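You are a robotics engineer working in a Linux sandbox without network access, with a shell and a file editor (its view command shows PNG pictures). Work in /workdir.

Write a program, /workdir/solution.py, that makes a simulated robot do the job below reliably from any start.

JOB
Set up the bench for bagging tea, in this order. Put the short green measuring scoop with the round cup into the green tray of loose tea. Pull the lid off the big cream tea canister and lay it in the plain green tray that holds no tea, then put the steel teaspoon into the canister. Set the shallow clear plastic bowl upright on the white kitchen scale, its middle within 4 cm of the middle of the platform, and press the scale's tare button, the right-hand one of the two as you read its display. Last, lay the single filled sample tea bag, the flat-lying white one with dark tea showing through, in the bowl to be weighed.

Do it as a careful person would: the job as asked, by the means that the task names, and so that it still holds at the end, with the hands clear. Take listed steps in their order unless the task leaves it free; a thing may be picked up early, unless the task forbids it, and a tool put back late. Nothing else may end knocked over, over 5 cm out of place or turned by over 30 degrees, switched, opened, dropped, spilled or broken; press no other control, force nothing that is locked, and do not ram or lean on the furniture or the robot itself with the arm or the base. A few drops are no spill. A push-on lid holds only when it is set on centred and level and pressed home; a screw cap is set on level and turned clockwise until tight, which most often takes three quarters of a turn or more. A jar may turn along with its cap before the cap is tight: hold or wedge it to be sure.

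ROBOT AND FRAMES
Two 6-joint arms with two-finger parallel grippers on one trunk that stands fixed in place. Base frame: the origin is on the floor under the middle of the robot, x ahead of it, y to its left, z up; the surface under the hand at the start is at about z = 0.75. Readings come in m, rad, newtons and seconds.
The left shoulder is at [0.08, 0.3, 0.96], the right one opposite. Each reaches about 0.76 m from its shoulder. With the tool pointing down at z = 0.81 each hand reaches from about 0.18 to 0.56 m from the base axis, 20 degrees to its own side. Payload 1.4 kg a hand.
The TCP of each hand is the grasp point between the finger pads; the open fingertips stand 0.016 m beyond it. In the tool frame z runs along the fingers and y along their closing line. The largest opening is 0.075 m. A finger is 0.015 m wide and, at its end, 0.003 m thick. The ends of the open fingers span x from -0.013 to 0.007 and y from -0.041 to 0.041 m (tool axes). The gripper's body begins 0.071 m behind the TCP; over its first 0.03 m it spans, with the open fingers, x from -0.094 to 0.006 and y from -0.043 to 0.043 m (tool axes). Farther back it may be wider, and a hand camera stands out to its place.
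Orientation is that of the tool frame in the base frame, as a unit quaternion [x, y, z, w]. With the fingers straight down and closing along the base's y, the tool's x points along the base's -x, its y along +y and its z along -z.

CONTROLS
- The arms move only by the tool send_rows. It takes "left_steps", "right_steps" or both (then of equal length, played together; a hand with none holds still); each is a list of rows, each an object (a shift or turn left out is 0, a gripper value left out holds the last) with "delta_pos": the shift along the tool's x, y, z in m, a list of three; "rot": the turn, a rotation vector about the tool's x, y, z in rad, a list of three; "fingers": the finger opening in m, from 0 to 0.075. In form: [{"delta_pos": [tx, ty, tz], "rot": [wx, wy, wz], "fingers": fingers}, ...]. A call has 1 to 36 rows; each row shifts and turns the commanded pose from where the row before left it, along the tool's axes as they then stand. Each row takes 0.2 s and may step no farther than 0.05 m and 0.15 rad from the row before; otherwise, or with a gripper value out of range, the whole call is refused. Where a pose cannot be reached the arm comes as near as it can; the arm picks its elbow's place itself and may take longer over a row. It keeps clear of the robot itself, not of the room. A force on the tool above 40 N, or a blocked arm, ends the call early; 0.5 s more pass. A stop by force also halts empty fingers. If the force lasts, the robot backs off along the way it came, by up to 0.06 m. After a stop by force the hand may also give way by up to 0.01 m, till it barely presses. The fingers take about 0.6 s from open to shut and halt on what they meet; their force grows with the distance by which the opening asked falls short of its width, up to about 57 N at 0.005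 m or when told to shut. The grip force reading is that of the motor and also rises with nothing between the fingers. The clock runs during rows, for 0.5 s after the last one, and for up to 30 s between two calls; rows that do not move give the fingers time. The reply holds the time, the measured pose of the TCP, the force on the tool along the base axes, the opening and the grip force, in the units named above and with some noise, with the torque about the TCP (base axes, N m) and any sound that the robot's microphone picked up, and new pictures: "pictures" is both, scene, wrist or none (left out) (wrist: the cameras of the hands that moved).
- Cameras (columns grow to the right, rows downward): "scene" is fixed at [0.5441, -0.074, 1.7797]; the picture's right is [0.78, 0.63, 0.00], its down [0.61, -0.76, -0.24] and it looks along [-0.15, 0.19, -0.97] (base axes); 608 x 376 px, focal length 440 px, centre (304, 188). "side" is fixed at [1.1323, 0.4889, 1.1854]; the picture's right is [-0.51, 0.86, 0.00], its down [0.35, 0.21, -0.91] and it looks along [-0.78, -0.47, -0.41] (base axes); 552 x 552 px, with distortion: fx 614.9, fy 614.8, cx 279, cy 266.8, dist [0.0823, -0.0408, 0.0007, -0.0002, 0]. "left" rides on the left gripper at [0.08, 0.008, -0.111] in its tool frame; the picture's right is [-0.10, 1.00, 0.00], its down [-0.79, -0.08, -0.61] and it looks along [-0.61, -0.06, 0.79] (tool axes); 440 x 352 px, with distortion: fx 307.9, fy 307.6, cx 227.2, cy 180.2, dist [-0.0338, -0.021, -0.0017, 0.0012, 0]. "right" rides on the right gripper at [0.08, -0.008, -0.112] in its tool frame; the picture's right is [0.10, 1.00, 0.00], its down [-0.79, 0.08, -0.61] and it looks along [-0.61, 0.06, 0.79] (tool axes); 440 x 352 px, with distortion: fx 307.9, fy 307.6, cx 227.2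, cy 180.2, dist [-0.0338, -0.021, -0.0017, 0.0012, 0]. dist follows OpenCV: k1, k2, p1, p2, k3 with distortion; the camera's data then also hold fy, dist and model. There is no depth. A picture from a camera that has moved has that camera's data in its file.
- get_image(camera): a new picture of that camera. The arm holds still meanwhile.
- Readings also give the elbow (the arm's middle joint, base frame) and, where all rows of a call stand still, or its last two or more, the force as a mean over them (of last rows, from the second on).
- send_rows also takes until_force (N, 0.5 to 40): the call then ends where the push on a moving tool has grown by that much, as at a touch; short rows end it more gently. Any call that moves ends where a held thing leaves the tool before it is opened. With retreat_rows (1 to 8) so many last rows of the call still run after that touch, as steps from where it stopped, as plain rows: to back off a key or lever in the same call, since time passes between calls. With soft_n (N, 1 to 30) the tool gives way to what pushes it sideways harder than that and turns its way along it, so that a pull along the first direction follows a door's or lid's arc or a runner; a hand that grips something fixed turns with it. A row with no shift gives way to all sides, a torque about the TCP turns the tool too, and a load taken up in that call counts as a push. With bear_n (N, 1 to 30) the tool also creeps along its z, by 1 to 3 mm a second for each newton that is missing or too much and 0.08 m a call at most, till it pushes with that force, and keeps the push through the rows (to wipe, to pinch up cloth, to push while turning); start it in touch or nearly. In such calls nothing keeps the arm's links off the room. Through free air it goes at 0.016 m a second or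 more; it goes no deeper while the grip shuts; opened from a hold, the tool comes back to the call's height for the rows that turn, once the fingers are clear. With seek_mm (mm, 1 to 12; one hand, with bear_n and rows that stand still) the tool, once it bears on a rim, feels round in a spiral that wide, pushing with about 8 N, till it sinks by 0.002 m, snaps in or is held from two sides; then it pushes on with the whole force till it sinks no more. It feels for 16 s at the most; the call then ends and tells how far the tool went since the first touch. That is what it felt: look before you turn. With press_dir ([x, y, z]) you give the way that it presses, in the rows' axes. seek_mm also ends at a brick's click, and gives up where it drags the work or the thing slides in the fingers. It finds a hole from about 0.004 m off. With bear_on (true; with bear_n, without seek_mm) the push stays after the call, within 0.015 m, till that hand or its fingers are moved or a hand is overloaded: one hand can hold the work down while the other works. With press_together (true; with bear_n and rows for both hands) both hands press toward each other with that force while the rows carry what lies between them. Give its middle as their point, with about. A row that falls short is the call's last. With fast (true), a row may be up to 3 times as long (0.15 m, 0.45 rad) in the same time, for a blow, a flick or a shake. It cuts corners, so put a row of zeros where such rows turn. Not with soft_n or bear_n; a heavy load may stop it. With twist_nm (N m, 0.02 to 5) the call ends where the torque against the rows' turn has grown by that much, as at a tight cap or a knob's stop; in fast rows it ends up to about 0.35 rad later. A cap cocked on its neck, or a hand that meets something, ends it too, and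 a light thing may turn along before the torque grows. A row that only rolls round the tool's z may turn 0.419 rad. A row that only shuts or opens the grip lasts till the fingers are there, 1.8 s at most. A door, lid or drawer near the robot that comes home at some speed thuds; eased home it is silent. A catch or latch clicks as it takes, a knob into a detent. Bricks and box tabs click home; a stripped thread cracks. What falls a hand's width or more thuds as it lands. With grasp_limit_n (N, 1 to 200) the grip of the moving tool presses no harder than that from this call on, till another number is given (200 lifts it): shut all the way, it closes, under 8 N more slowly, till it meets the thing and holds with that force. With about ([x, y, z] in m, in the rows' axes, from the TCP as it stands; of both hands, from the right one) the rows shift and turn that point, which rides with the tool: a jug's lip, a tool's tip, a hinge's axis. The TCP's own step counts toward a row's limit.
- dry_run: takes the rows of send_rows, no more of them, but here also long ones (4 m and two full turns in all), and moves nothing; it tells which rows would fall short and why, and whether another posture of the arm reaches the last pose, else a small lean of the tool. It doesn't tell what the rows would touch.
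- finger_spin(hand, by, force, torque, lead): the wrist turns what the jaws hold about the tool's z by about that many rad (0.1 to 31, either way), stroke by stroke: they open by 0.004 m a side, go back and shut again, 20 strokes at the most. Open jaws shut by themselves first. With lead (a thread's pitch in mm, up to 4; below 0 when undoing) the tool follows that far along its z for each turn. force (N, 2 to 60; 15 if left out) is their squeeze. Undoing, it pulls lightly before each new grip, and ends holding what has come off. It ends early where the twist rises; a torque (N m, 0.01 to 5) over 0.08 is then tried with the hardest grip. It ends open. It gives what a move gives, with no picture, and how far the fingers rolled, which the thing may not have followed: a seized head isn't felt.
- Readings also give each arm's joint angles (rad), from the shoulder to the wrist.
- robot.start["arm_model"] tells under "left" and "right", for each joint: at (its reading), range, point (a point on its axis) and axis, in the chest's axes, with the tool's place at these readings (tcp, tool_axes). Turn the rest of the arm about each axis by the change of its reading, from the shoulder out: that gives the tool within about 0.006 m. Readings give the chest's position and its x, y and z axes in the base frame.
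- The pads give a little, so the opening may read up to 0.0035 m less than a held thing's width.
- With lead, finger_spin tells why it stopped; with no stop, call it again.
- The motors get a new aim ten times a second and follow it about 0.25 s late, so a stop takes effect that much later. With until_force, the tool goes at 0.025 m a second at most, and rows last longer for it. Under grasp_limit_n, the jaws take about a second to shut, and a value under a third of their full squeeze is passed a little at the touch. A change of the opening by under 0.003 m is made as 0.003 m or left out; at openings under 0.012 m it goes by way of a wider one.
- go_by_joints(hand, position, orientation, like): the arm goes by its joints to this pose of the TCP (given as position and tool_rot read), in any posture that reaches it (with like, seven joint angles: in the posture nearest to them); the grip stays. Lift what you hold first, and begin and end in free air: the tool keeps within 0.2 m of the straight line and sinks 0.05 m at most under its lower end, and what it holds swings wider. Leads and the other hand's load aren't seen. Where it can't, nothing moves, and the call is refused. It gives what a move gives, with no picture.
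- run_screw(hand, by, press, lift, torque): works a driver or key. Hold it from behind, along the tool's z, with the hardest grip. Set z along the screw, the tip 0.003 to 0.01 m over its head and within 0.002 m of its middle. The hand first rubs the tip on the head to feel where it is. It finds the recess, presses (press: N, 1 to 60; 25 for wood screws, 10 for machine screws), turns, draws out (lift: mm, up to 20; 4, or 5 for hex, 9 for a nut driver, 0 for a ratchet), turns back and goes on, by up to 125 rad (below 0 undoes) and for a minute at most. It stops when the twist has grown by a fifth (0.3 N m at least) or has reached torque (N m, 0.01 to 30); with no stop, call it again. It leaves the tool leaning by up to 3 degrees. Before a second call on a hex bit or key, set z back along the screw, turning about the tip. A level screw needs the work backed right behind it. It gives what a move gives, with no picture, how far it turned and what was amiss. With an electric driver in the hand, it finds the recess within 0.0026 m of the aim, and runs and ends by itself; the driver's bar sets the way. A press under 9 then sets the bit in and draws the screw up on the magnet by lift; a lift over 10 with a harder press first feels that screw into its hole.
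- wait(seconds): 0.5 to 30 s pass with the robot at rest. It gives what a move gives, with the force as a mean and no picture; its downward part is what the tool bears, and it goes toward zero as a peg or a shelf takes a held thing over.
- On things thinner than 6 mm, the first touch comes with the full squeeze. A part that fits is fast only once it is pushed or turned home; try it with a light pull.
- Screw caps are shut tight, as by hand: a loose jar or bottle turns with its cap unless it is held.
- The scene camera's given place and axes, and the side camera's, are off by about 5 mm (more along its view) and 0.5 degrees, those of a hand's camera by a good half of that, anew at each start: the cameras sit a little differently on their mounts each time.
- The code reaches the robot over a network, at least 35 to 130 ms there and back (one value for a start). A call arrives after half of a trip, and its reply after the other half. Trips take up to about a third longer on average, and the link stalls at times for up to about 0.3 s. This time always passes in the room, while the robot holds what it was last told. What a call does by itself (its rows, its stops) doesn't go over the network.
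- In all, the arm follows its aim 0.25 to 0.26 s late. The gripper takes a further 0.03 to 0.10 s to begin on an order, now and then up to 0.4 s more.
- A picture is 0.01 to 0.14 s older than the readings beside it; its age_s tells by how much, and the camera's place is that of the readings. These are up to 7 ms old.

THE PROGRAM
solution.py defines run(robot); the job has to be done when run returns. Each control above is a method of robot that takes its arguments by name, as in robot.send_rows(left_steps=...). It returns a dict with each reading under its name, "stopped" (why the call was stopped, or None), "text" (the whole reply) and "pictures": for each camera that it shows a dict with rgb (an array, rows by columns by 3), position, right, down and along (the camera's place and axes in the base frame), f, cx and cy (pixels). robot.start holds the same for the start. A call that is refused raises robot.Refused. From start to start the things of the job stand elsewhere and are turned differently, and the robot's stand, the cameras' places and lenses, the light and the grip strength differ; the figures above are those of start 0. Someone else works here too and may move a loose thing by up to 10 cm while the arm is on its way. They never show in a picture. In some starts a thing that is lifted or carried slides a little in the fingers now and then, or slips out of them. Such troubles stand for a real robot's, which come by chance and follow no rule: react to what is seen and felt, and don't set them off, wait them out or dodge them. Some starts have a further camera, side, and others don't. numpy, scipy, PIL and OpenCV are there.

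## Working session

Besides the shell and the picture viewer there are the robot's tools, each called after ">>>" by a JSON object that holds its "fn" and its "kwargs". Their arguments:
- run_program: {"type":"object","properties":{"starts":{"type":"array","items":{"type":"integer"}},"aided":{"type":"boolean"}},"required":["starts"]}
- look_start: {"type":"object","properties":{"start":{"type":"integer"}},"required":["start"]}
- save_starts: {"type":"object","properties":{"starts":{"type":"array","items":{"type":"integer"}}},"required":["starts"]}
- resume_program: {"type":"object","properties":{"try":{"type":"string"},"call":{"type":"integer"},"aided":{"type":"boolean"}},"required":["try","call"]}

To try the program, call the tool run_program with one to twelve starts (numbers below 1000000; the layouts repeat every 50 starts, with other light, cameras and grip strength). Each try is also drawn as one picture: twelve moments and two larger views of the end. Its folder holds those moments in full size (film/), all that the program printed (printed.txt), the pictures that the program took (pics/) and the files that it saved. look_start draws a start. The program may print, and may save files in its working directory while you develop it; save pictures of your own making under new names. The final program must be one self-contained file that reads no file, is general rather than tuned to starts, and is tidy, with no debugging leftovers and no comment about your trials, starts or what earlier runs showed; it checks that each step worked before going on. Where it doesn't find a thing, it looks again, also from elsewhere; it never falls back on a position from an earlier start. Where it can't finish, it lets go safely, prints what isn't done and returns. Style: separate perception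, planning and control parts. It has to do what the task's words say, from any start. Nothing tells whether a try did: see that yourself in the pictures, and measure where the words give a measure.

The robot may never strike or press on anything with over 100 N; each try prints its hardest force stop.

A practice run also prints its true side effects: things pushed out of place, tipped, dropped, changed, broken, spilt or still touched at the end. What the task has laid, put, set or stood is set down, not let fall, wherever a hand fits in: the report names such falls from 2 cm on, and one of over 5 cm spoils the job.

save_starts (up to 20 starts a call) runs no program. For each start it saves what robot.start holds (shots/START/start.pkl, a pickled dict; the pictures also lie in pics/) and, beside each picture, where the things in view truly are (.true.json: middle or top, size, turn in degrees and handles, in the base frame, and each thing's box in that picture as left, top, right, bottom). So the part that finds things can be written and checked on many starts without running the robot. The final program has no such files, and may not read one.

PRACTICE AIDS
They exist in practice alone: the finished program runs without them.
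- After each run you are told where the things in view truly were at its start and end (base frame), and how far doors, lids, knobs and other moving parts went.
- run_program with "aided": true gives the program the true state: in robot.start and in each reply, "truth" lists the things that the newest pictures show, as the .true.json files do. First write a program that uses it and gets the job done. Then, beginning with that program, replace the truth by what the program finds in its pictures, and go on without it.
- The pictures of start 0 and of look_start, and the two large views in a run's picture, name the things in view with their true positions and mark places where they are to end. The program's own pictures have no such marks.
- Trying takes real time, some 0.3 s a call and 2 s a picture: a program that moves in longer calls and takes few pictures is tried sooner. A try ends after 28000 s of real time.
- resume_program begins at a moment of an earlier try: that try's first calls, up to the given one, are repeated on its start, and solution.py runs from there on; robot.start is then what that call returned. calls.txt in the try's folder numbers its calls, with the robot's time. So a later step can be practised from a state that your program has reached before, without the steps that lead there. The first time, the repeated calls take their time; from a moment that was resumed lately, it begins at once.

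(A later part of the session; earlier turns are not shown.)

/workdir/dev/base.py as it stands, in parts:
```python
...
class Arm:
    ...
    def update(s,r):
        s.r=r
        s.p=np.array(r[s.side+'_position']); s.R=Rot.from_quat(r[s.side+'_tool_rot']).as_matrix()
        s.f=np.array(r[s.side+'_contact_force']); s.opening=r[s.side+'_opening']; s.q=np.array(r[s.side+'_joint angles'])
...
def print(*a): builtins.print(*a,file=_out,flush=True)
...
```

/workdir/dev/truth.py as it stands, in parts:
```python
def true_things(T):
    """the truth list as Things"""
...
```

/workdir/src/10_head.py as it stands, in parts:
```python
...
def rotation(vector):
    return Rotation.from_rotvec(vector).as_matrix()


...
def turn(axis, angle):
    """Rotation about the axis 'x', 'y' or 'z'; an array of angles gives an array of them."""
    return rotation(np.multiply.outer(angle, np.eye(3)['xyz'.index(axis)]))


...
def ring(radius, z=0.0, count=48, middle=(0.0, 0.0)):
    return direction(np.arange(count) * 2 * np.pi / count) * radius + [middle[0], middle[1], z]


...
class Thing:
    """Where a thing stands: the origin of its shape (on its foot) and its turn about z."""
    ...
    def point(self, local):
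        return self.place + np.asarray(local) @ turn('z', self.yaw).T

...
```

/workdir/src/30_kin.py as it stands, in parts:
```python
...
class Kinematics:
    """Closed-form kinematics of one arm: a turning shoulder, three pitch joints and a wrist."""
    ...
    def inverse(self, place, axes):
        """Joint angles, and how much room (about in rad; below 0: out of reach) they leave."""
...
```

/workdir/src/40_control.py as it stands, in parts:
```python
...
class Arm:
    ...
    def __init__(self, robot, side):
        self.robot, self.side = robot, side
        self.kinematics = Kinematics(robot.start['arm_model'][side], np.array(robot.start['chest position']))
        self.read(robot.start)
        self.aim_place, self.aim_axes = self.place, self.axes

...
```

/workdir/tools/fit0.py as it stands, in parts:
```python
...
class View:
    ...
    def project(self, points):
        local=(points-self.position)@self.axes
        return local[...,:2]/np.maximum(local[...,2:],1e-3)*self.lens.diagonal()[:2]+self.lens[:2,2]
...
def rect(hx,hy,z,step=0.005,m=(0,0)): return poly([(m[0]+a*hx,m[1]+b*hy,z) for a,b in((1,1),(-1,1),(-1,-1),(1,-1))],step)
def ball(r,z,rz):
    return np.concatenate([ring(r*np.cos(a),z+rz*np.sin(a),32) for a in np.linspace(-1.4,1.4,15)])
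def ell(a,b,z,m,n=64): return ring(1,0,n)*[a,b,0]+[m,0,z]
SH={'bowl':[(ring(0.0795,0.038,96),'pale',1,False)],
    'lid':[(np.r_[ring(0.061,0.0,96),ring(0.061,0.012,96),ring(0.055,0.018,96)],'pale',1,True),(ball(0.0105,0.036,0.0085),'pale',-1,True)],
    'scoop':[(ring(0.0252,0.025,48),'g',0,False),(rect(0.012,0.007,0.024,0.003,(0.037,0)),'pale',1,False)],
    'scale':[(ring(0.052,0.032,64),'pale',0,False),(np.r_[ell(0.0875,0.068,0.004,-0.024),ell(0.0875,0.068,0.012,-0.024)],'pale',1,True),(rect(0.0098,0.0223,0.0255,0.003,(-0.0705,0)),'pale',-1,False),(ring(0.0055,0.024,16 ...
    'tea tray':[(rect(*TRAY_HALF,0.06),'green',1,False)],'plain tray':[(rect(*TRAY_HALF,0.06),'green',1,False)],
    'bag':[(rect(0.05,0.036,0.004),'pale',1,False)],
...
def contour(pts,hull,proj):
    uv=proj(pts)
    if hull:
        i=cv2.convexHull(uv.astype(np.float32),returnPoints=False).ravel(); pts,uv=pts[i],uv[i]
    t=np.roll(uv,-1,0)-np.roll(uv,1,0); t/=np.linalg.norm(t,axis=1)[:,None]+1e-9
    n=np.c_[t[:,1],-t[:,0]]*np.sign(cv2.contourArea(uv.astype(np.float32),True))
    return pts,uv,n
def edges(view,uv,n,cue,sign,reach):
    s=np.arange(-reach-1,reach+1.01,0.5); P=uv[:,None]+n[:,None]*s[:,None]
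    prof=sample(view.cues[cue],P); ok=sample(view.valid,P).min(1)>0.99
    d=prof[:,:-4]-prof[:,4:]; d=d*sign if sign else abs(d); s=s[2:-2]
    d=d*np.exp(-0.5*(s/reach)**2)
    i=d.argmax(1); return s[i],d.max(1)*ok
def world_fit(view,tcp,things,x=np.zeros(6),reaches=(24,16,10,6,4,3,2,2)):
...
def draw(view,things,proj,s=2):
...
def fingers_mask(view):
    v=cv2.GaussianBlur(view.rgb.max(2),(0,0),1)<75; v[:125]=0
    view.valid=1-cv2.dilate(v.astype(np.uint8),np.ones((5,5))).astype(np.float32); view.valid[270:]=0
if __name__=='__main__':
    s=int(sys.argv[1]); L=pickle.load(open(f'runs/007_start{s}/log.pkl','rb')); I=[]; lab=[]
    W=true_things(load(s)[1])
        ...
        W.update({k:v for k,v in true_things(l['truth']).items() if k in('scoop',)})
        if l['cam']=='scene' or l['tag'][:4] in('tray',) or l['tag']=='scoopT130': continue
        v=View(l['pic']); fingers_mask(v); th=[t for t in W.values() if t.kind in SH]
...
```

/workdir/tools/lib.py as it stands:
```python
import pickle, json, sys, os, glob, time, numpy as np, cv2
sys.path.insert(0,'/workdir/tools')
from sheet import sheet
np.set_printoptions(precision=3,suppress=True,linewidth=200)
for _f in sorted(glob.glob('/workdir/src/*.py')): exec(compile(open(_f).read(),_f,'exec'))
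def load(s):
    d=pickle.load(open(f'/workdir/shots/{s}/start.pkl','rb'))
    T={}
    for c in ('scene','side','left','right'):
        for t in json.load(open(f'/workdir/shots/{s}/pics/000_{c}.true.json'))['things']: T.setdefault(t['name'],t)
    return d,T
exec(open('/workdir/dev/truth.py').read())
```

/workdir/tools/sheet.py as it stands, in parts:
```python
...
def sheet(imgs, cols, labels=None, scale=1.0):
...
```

View /workdir/view/a.png

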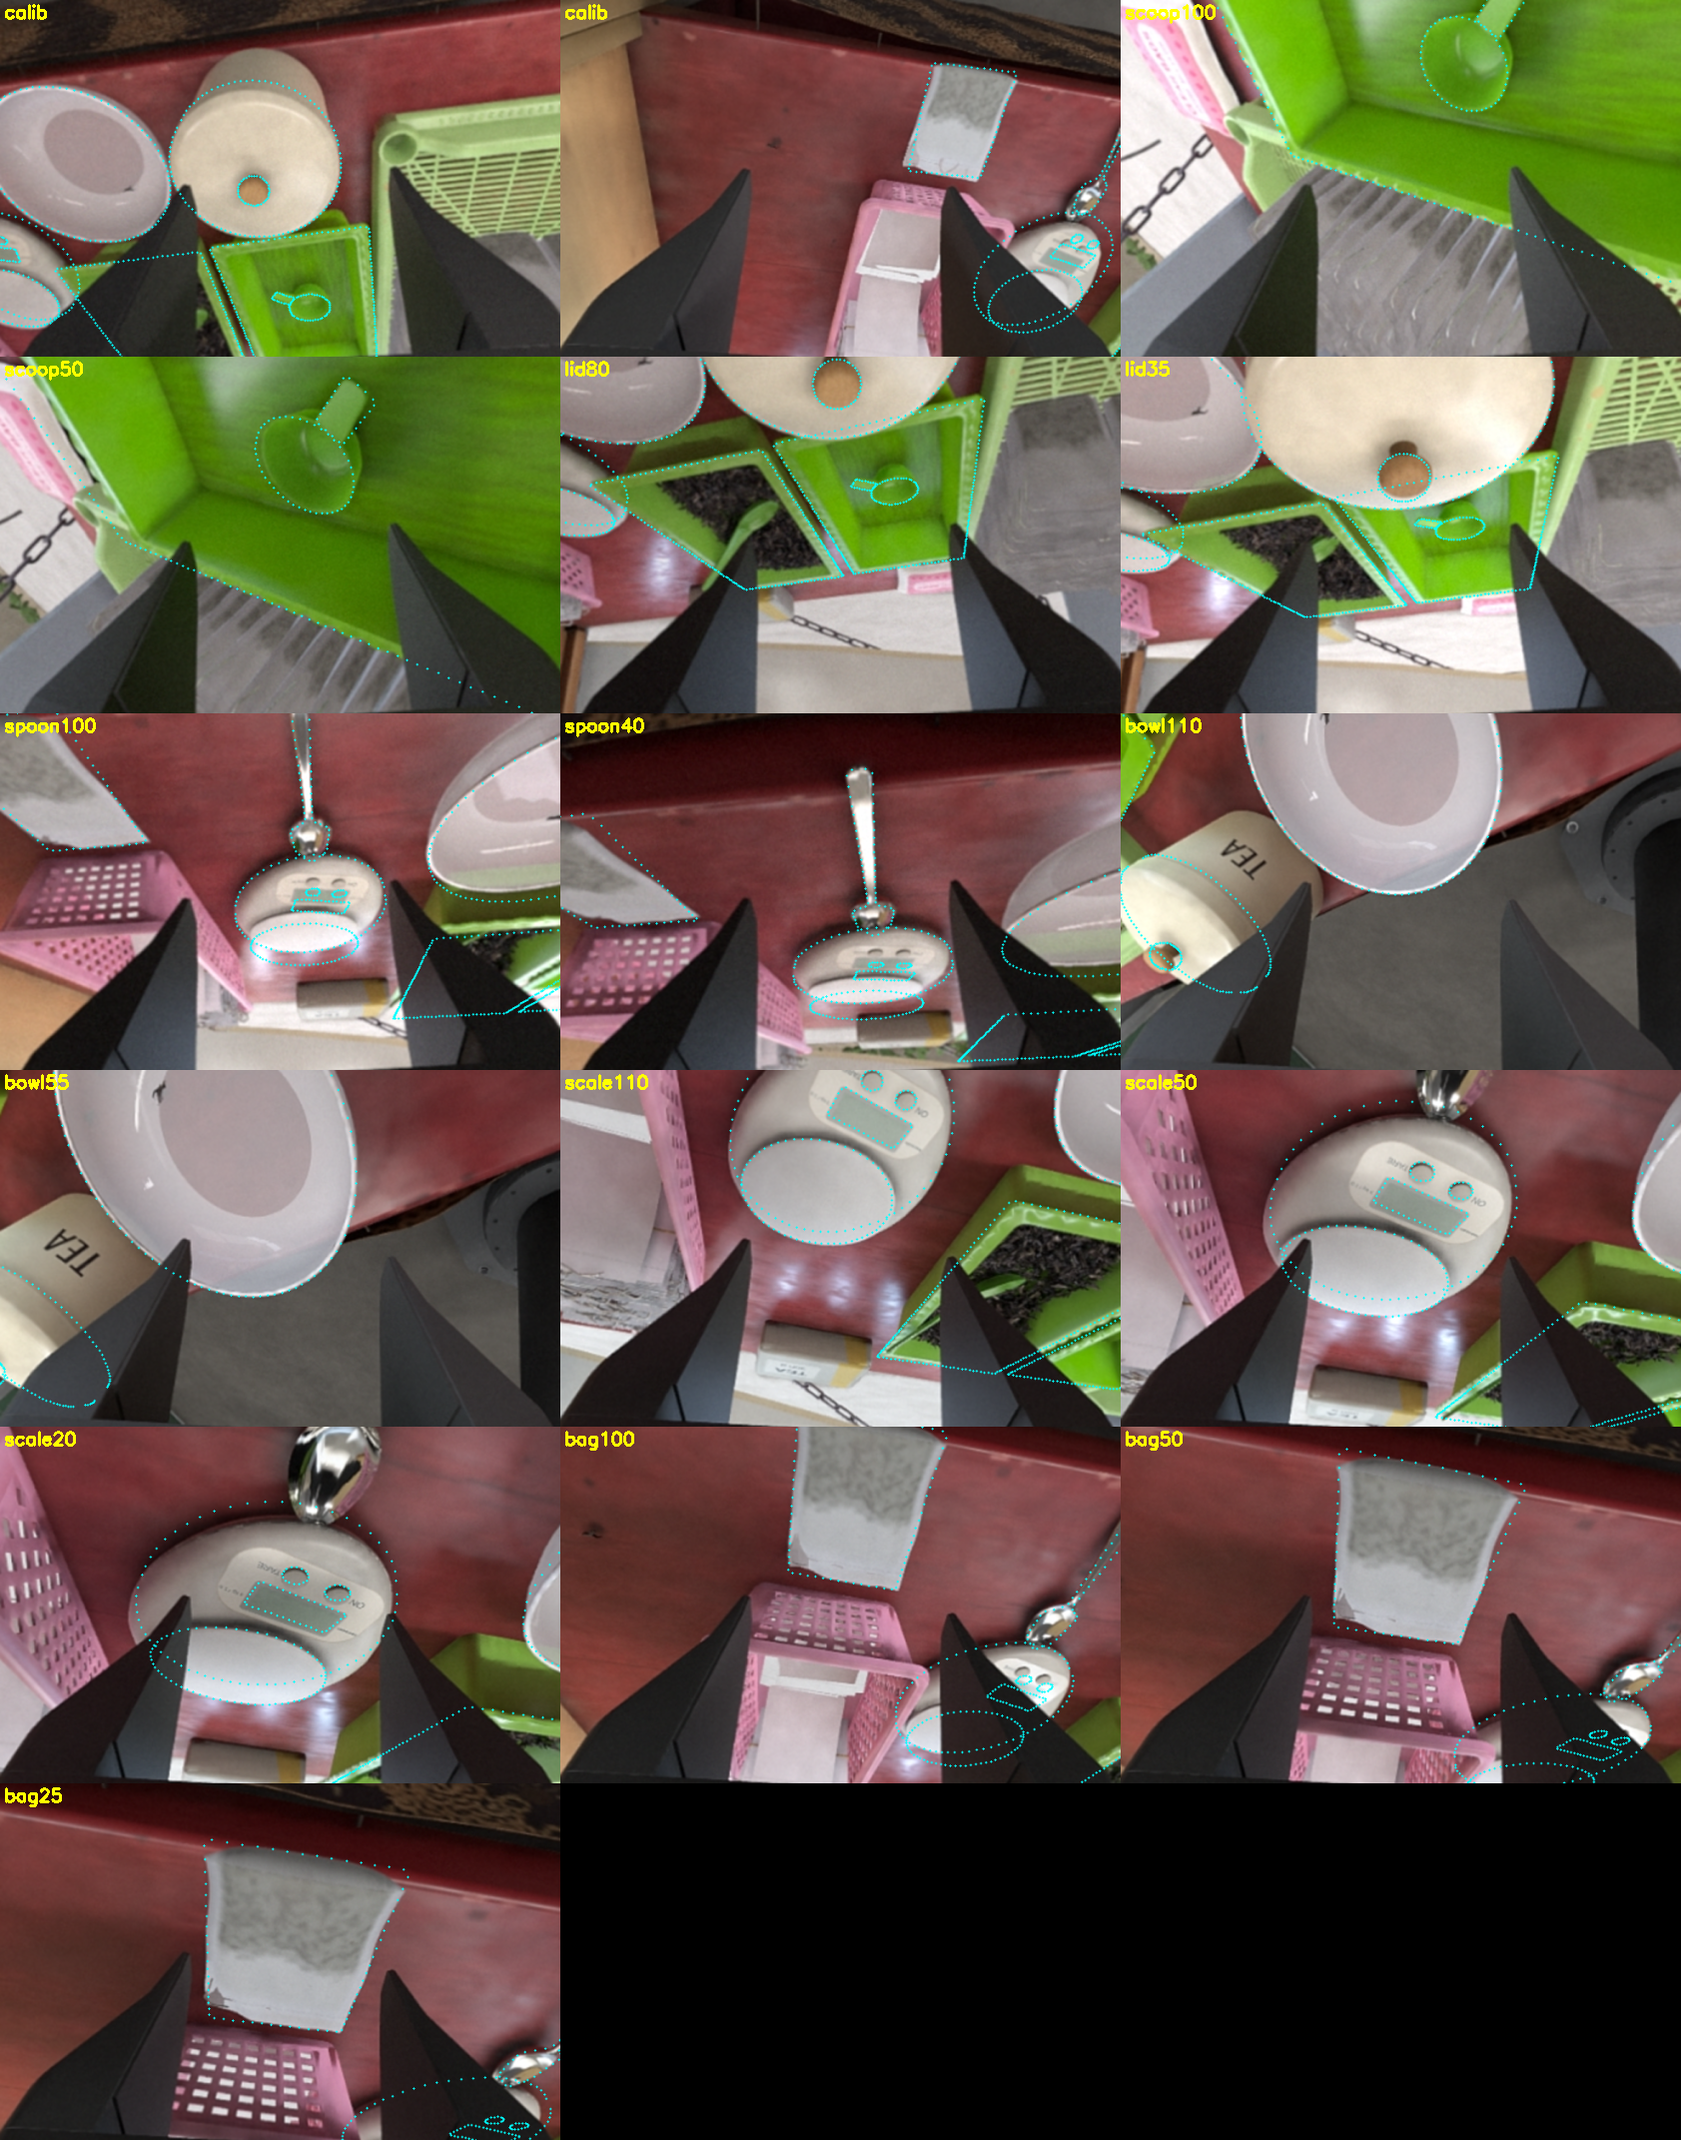

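```bash
cd /workdir; cat > tools/fit1.py <<'E'
from fit0 import *
import fit0
def unrolled(l,K):
    q=K[l['side']].inverse(l['p'],l['R'])[0]; return l['R']@turn('z',-K[l['side']].sense*q[5])
def score(view,tcp,things,x):
    def proj(P): return view.project((P-x[:3]-tcp)@rotation(x[3:])+tcp)
    S=0
    for t in things:
        for pts,cue,sign,hull in SH[t.kind]:
            P=t.point(pts)
            if ((P-view.position)@view.axes[:,2]).min()<0.04: continue
            P,uv,n=contour(P,hull,proj); r,w=edges(view,uv,n,cue,sign,2); S+=(np.clip(w/20,0,1)*np.exp(-r**2/2)).sum()
    return S
SH['scale'][1]=(np.r_[ell(0.084,0.066,0.008,-0.023),ell(0.084,0.066,0.014,-0.023)],'pale',1,True)
if __name__=='__main__':
  out=[]
  for s in (3,5,8,21):
    L=pickle.load(open(f'runs/007_start{s}/log.pkl','rb')); d,T=load(s)
    K={a:Kinematics(d['arm_model'][a],np.array(d['chest position'])) for a in('left','right')}
    W=true_things(T); eps={}
    for i,l in enumerate(L):
        W.update({k:v for k,v in true_things(l['truth']).items() if k in('scoop',)})
        if l['cam']=='scene' or l['tag'][:4] in('tray',) or l['tag']=='scoopT130': continue
        v=View(l['pic']); fingers_mask(v); th=[t for t in W.values() if t.kind in SH]; U=unrolled(l,K)
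        if l['side'] not in eps: starts=[np.r_[0,0,0,U@np.radians([0,b,c])] for b in(-4,0,4) for c in (-4,0,4)]
        else: starts=[np.r_[dd,U@eps[l['side']]] for dd in([0,0,0],[0,0,.005],[0,0,-.005])]
        res=[world_fit(v,l['p'],th,x,(12,8,6,4,3,2,2)) for x in starts]; x,sd,proj=max(res,key=lambda r:score(v,l['p'],th,r[0]))
        if l['side'] not in eps or sd[3:].max()<0.006: eps[l['side']]=U.T@x[3:]
        out.append((s,i,l,dict(W),x))
        if l['tag'] not in('scoop50','lid35','scale20','bag25','bowl55'): print(s,l['side'][0],l['tag'],'d',np.round(x[:3]*1000).astype(int),'wrist',np.round(np.degrees(U.T@x[3:]),1),'sd %.1f'%np.degrees(sd[3:].max()))
  pickle.dump([(s,i,l,{k:(t.kind,t.place,t.yaw) for k,t in W.items()},x) for s,i,l,W,x in out],open('view/fits.pkl','wb'))
E
time python3 tools/fit1.py | sort -s -k1,1n -k2,2
```

```text
3 l calib d [-3  4 -2] wrist [ 2.5  2.2 -3.3] sd 0.4
3 l scoop100 d [ -7   9 -13] wrist [ 2.3  0.2 -1.9] sd 0.9
3 l lid80 d [-7  8 -8] wrist [ 2.6  1.7 -4.1] sd 0.3
3 l spoon100 d [-3 -4 -1] wrist [ 1.7  4.6 -2.7] sd 0.6
3 l spoon40 d [0 3 3] wrist [ 0.7  2.9 -2.3] sd 1.2
3 r calib d [2 1 0] wrist [ 2.1  0.8 -0.2] sd 1.3
3 r bowl110 d [ 3  3 -6] wrist [ 2.9  1.6 -1.2] sd 1.0
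3 r scale110 d [ 8 -7 -4] wrist [ 0.3  0.7 -1.9] sd 0.3
3 r scale50 d [-3  0  6] wrist [-0.   2.   0.7] sd 0.6
3 r bag100 d [ 2 -3 -3] wrist [ 1.5  0.5 -4.7] sd 0.9
3 r bag50 d [ 7 -5 -6] wrist [ 2.   2.5 -0.3] sd 1.2
5 l calib d [1 2 0] wrist [-1.4 -3.1  0.3] sd 0.6
5 l scoop100 d [-2  3  5] wrist [-1.2 -1.5  0.2] sd 0.8
5 l lid80 d [0 1 2] wrist [-0.7 -2.3 -0.1] sd 0.1
5 r calib d [-6  1  3] wrist [-1.3 -2.6 -2.1] sd 0.7
5 r spoon100 d [-6 -5  4] wrist [-0.3 -2.7 -2.9] sd 0.2
5 r spoon40 d [-5 -2  4] wrist [-0.4 -2.7 -2.6] sd 0.3
5 r bowl110 d [-5  2  4] wrist [ 1.4 -2.6 -2.1] sd 0.5
5 r scale110 d [-6  3  0] wrist [-1.4 -2.8 -2. ] sd 0.3
5 r scale50 d [-6  5  3] wrist [-0.6 -1.8 -1.9] sd 0.3
5 r bag100 d [-6 -3  0] wrist [-3.6 -2.3 -1.6] sd 0.7
5 r bag50 d [-3 -2  0] wrist [-3.9 -1.1 -1.2] sd 0.6
8 l calib d [-4 -3  0] wrist [ 1.9 -3.5  1.1] sd 0.3
8 l scoop100 d [-3 -5  5] wrist [ 1.1 -3.4  0.5] sd 0.7
8 l lid80 d [-7 -3  3] wrist [ 1.3 -3.5  0.9] sd 0.1
8 r calib d [-3 -2  3] wrist [-0.7 -0.1 -2.3] sd 1.3
8 r spoon100 d [ 5 -3  2] wrist [ 0.4  1.1 -2.3] sd 0.5
8 r spoon40 d [ 4 -4  2] wrist [ 0.2  0.9 -2.4] sd 1.0
8 r bowl110 d [ 0 -1 -1] wrist [ 2.   1.3 -2.1] sd 0.6
8 r scale110 d [ 0 -3  1] wrist [-0.8  0.6 -3.4] sd 0.3
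8 r scale50 d [-3 -4  1] wrist [-0.6  0.5 -3.1] sd 0.4
8 r bag100 d [-4 -3  1] wrist [-1.1 -0.1 -2.9] sd 0.6
8 r bag50 d [ 2 -1 -2] wrist [ 0.5  1.  -3. ] sd 1.0
21 l calib d [ 1  0 -1] wrist [ 0.2 -3.6  1. ] sd 0.3
21 l scoop100 d [-3  0  7] wrist [-0.8 -3.2  0.7] sd 0.8
21 l lid80 d [-3  1  6] wrist [-0.3 -3.6  0.9] sd 0.1
21 l spoon100 d [-2 -3  2] wrist [-0.4 -3.4  0.5] sd 0.3
21 l spoon40 d [-1 -7  3] wrist [-1.6 -2.5  0.6] sd 0.3
21 r calib d [-2 -3 -2] wrist [ 0.8 -0.4 -3.3] sd 1.1
21 r bowl110 d [ 3 -1 -2] wrist [ 0.7 -0.  -2.9] sd 0.7
21 r scale110 d [ 0 -1 -1] wrist [ 0.4  0.2 -4.1] sd 0.3
21 r scale50 d [-3 -4  4] wrist [-0.7  0.6 -4.8] sd 0.4
21 r bag100 d [ 3 -1  0] wrist [ 0.6 -0.1 -4.3] sd 0.6
21 r bag50 d [ 2 -2 -5] wrist [-0.1 -0.1 -3.8] sd 0.9
real	0m12.990s
user	0m13.008s
sys	0m0.278s
```

```bash
cd /workdir; cat > tools/rect1.py <<'E'
from fit0 import *
F=pickle.load(open('view/fits.pkl','rb'))
def rectv(s,tag,kind,z,half,mm=0.0004,off=0):
    s,i,l,W,x=[f for f in F if f[0]==s and f[2]['tag']==tag][0]; t=Thing(*W[kind]); v=View(l['pic'])
    a=np.arange(-half,half,mm); X,Y=np.meshgrid(a+off,-a); P=t.point(np.stack([X,Y,X*0+z],-1))
    uv=v.project((P-x[:3]-l['p'])@rotation(x[3:])+l['p']).astype(np.float32)
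    im=cv2.remap(v.rgb[:,:,::-1],uv[...,0],uv[...,1],cv2.INTER_CUBIC)
    for g in np.arange(-0.2,0.2,0.01):
        for h in np.arange(-0.2,0.2,0.01):
            cv2.circle(im,(int(round((g-off+half)/mm)),int(round((h+half)/mm))),2 if abs(g)<1e-6 or abs(h)<1e-6 else 0,(255,255,0),-1)
    return im
I=[rectv(21,'bag100','bag',0.004,0.07,0.00035),rectv(5,'bag50','bag',0.004,0.07,0.00035),rectv(8,'bag25','bag',0.004,0.07,0.00035),rectv(21,'calib','bowl',0.038,0.1,0.0005),
   rectv(5,'spoon100','spoon',0.006,0.08),rectv(8,'spoon100','spoon',0.006,0.08),rectv(21,'spoon100','spoon',0.006,0.08),rectv(5,'spoon40','spoon',0.006,0.08),
   rectv(5,'scale110','scale',0.012,0.1,0.0005,-0.024),rectv(21,'scale50','scale',0.0255,0.04,0.0002,-0.075),rectv(8,'scoop50','scoop',0.025,0.06,0.0003),rectv(21,'lid80','plain tray',0.06,0.16,0.0008)]
cv2.imwrite('view/a.png',sheet(I,4,None,1))
E
python3 tools/rect1.py
```

```text
(no output)
```

View /workdir/view/a.png

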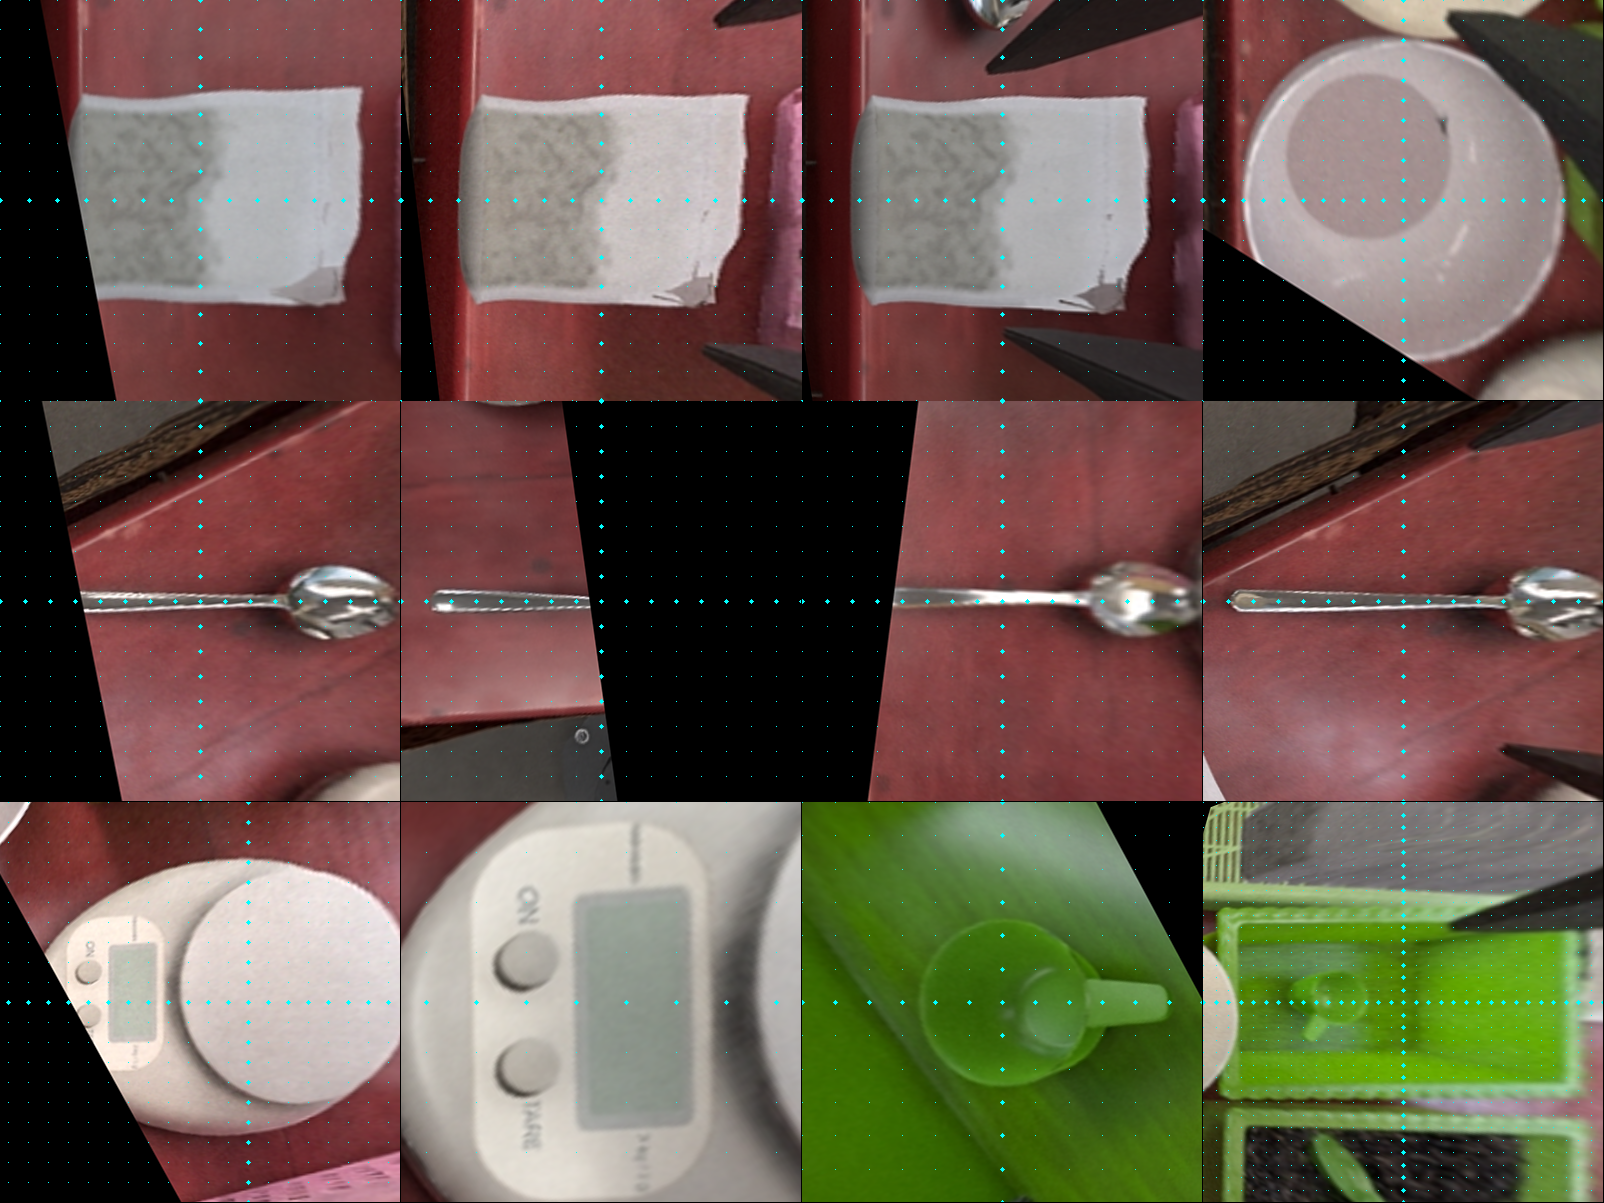

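```bash
cd /workdir; cat > tools/bundle.py <<'E'
from fit0 import *
F=pickle.load(open('view/fits.pkl','rb'))
P0=dict(bowl_r=79.5,lid_r=61,lid_h=12,lid_r2=55,lid_h2=18,kn_r=10.5,kn_z=36,kn_rz=8.5,sc_r=25.2,sc_e=49,sc_w0=7,sc_w1=5.5,sc_hz=24,
 pl_r=52,bo_a=86,bo_b=68,bo_m=-23,bo_z0=8,bo_z1=14,bo_egg=0,di_x=-70.5,di_a=11.5,di_b=23.5,di_z=25.5,di_s=1.3,bu_x=-90,bu_r=6,bu_z=23.5,tr_a=144,tr_b=76.5,
 b_w0=36,b_w1=33.7,b_w2=34.5,b_w3=36,b_w4=36,b_z0=8,b_z2=5,b_z4=2,b_xf=50,b_xn=-49,b_zn=6,
 s_x0=-70,s_w0=4.6,s_w1=2.5,s_z0=3,s_zm=8,s_z1=10,s_m=50,s_a=20,s_b=14.5,s_z=8)
names=list(P0); th0=np.array([P0[k] for k in names],float)
def seg(pts,n):
    pts=np.array(pts,float); t=np.linspace(0,len(pts)-1,n); return np.stack([np.interp(t,np.arange(len(pts)),pts[:,k]) for k in range(3)],1)
def shapes(th):
    p=type('P',(),dict(zip(names,th/1000)))
    def egg(z):
        e=ring(1,0,64); return np.c_[p.bo_m+p.bo_a*e[:,0],(p.bo_b+p.bo_egg*e[:,0])*e[:,1],e[:,2]+z]
    side=np.array([(-0.043,p.b_w0,p.b_z0),(-0.025,p.b_w1,(p.b_z0+p.b_z2)/2),(0,p.b_w2,p.b_z2),(0.022,p.b_w3,(p.b_z2+p.b_z4)/2),(0.042,p.b_w4,p.b_z4)])
    bag=np.r_[seg(side,21),seg([(p.b_xf,0.033,p.b_z4),(p.b_xf,-0.012,p.b_z4)],10),seg(side[::-1]*[1,-1,1],21),seg([(p.b_xn,-0.026,p.b_zn),(p.b_xn,0.026,p.b_zn)],10)]
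    h=np.array([(p.s_x0+0.004,p.s_w0,p.s_z0),(-0.02,(p.s_w0+p.s_w1)/2,p.s_zm),(0.026,p.s_w1,p.s_z1)])
    handle=np.r_[seg(h,20),seg(h[::-1]*[1,-1,1],20),seg([(p.s_x0,-0.002,p.s_z0),(p.s_x0,0.002,p.s_z0)],3)]
    disp=np.r_[seg([(1,-.85,1),(1,.85,1)],10),seg([(.7,1,.7),(-.7,1,-.7)],5),seg([(-1,.85,-1),(-1,-.85,-1)],10),seg([(-.7,-1,-.7),(.7,-1,.7)],5)]*[p.di_a,p.di_b,p.di_s]+[p.di_x,0,p.di_z]
    sh=np.r_[seg([(0.027,p.sc_w0,p.sc_hz),(p.sc_e-.003,p.sc_w1,p.sc_hz)],7),seg([(p.sc_e,.003,p.sc_hz),(p.sc_e,-.003,p.sc_hz)],3),seg([(p.sc_e-.003,-p.sc_w1,p.sc_hz),(0.027,-p.sc_w0,p.sc_hz)],7)]
    tray=rect(0.144,0.0765,0.06)*[p.tr_a/0.144,p.tr_b/0.0765,1]
    return {'bowl':[(ring(p.bowl_r,0.038,96),'pale',1,False)],
    'lid':[(np.r_[ring(p.lid_r,0.0,96),ring(p.lid_r,p.lid_h,96),ring(p.lid_r2,p.lid_h2,96)],'pale',1,True),(ball(p.kn_r,p.kn_z,p.kn_rz),'pale',-1,True)],
    'scoop':[(ring(p.sc_r,0.025,48),'g',0,False),(sh,'pale',1,False)],
    'scale':[(ring(p.pl_r,0.032,64),'pale',1,False),(np.r_[egg(p.bo_z0),egg(p.bo_z1)],'pale',1,True),(disp,'pale',-1,False),(ring(p.bu_r,p.bu_z,16,(p.bu_x,0.0105)),'pale',-1,False),(ring(p.bu_r,p.bu_z,16,(p.bu_x,-0.0105)),'pale',-1,False)],
    'tea tray':[(tray,'green',1,False)],'plain tray':[(tray,'green',1,False)],'bag':[(bag,'pale',1,False)],
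    'spoon':[(handle,'red',-1,False),(ell(p.s_a,p.s_b,p.s_z,p.s_m,24),'red',-1,False)]}
from fit1 import unrolled
V=[View(f[2]['pic']) for f in F]; [fingers_mask(v) for v in V]
KK={s:{a:Kinematics(load(s)[0]['arm_model'][a],np.array(load(s)[0]['chest position'])) for a in('left','right')} for s in(3,5,8,21)}
U=[unrolled(f[2],KK[f[0]]) for f in F]
X=np.array([f[4] for f in F]); th=th0.copy(); nt=len(th)
for reach in (6,4,3,3,2,2,2):
    S=shapes(th); dS=[shapes(th+0.01*e) for e in np.eye(nt)]
    Ht=np.eye(nt)/3**2; gt=-(th-th0)/3**2; blocks=[]; tot=[]
    for k,(s,i,l,W,_) in enumerate(F):
        same=[j for j,f in enumerate(F) if f[0]==s and f[2]['side']==l['side']]
        eps=np.median([U[j].T@X[j,3:] for j in same],0); dm=np.median(X[same,:3],0)
        x=X[k]; view=V[k]; tcp=l['p']
        proj=lambda P,x=x: view.project((P-x[:3]-tcp)@rotation(x[3:])+tcp)
        Js,Ts,rs,ws=[],[],[],[]
        for t in [Thing(*w) for w in W.values() if w[0] in S]:
            for c,(pts,cue,sign,hull) in enumerate(S[t.kind]):
                P=t.point(pts)
                if ((P-view.position)@view.axes[:,2]).min()<0.04: continue
                idx=cv2.convexHull(proj(P).astype(np.float32),returnPoints=False).ravel() if hull else np.arange(len(P))
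                P,uv,n=contour(P[idx],False,proj); r,w=edges(view,uv,n,cue,sign,reach)
                if not (w>6).any(): continue
                Js.append(np.stack([((proj(P,x+1e-5*e)-uv)*n).sum(1)/1e-5 for e in np.eye(6)],1))
                Ts.append(np.stack([((proj(t.point(d[t.kind][c][0][idx]))-uv)*n).sum(1)/0.01 if (d[t.kind][c][0]!=pts).any() else 0*r for d in dS],1))
                rs.append(r); ws.append(np.clip(w/20,0,1)*(w>4)/(1+(r/max(0.7,reach/3))**2)**2*0.2)
        J,T,r,w=map(np.concatenate,(Js,Ts,rs,ws)); tot.append(w.sum())
        Pi=np.diag(1/np.r_[[0.004]*3,[0.012]*3]**2)
        H=J.T@(J*w[:,None])+Pi; g=J.T@(w*r)-Pi@(x-np.r_[dm,U[k]@eps]); B=J.T@(T*w[:,None]); Hi=np.linalg.inv(H)
        Ht+=T.T@(T*w[:,None])-B.T@Hi@B; gt+=T.T@(w*r)-B.T@Hi@g; blocks.append((Hi,g,B))
    dt=np.linalg.solve(Ht,gt)*1.3; th+=dt
    for k,(Hi,g,B) in enumerate(blocks): X[k]+=Hi@(g-B@dt)*1.2
    print(reach,round(sum(tot)),np.abs(dt).max().round(2))
print(', '.join(f'{n}={v:.1f}({s:.1f})' for n,v,s in zip(names,th,np.sqrt(np.diag(np.linalg.inv(Ht))))))
pickle.dump([f[:4]+(x,) for f,x in zip(F,X)],open('view/fits2.pkl','wb'))
SH.update(shapes(th)); I=[];lab=[]
for k,(s,i,l,W,_) in enumerate(F):
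    if (s,l['tag']) in [(3,'scoop50'),(5,'scoop50'),(3,'lid80'),(3,'spoon40'),(5,'spoon40'),(8,'spoon40'),(3,'scale50'),(5,'scale20'),(8,'bag25')]:
        x=X[k]; I.append(draw(V[k],[Thing(*w) for w in W.values() if w[0] in SH],lambda P:V[k].project((P-x[:3]-l['p'])@rotation(x[3:])+l['p']),2)[:400,180:720]); lab.append(f'{s} {l["tag"]}')
cv2.imwrite('view/a.png',sheet(I,3,lab,1))
for s in (3,5,8,21):
  for a in('left','right'):
    j=[j for j,f in enumerate(F) if f[0]==s and f[2]['side']==a]; E=np.degrees([U[i].T@X[i,3:] for i in j]); print(s,a,E.mean(0).round(1),E.std(0).round(1),(X[j,:3].mean(0)*1000).round(),(X[j,:3].std(0)*1000).round(1))
E
time python3 tools/bundle.py
```

```text
6 1423 4.48
4 1574 1.4
3 1555 0.38
3 1571 0.28
2 1538 0.27
2 1528 0.15
2 1520 0.14
bowl_r=80.2(0.1), lid_r=60.2(0.2), lid_h=16.8(0.5), lid_r2=56.2(0.8), lid_h2=20.9(0.6), kn_r=10.8(0.1), kn_z=38.9(0.3), kn_rz=8.1(0.3), sc_r=25.6(0.1), sc_e=48.6(0.5), sc_w0=7.4(0.3), sc_w1=5.5(0.3), sc_hz=24.5(0.4), pl_r=53.3(0.1), bo_a=88.2(0.5), bo_b=67.4(0.2), bo_m=-23.0(0.6), bo_z0=11.0(0.4), bo_z1=17.3(0.5), bo_egg=5.9(0.6), di_x=-70.2(0.3), di_a=10.5(0.3), di_b=23.2(0.2), di_z=24.9(0.2), di_s=1.1(0.3), bu_x=-90.0(0.2), bu_r=6.0(0.1), bu_z=22.7(0.2), tr_a=145.1(0.2), tr_b=77.3(0.1), b_w0=35.0(0.3), b_w1=34.4(0.2), b_w2=36.6(0.2), b_w3=37.2(0.3), b_w4=37.6(0.4), b_z0=9.5(0.8), b_z2=8.2(0.8), b_z4=6.8(0.7), b_xf=51.6(0.7), b_xn=-49.4(0.9), b_zn=4.5(1.8), s_x0=-69.0(0.6), s_w0=5.0(0.2), s_w1=1.7(0.2), s_z0=3.4(0.7), s_zm=8.7(0.8), s_z1=15.5(0.8), s_m=48.0(0.5), s_a=21.4(0.6), s_b=14.1(0.3), s_z=10.5(0.5)
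3 left [ 2.2  1.9 -3.2] [0.3 0.4 0.7] [-3.  6. -5.] [2.3 1.7 4.2]
3 right [ 1.6  0.9 -1.5] [0.2 0.2 0.2] [ 5. -4. -4.] [1.3 2.2 1.3]
5 left [-0.9 -1.8  0.2] [0.1 0.2 0.1] [-0.  2.  5.] [1.7 2.2 0.6]
5 right [-0.6 -2.7 -2.2] [0.3 0.2 0.3] [-7.  1.  3.] [2.2 2.6 0.6]
8 left [ 1.2 -3.2  1. ] [0.2 0.1 0.2] [-4. -5.  6.] [1.6 0.9 1.6]
8 right [-0.   0.6 -2.8] [0.3 0.2 0.2] [ 0. -3.  2.] [2.3 1.6 1.6]
21 left [-0.6 -3.1  0.7] [0.1 0.2 0.3] [-2. -2.  7.] [1.5 2.3 2.8]
21 right [ 1.   0.1 -3.8] [0.1 0.1 0.2] [-0. -0.  1.] [1.4 0.4 0.7]
real	0m6.695s
user	0m11.012s
sys	0m0.525s
```

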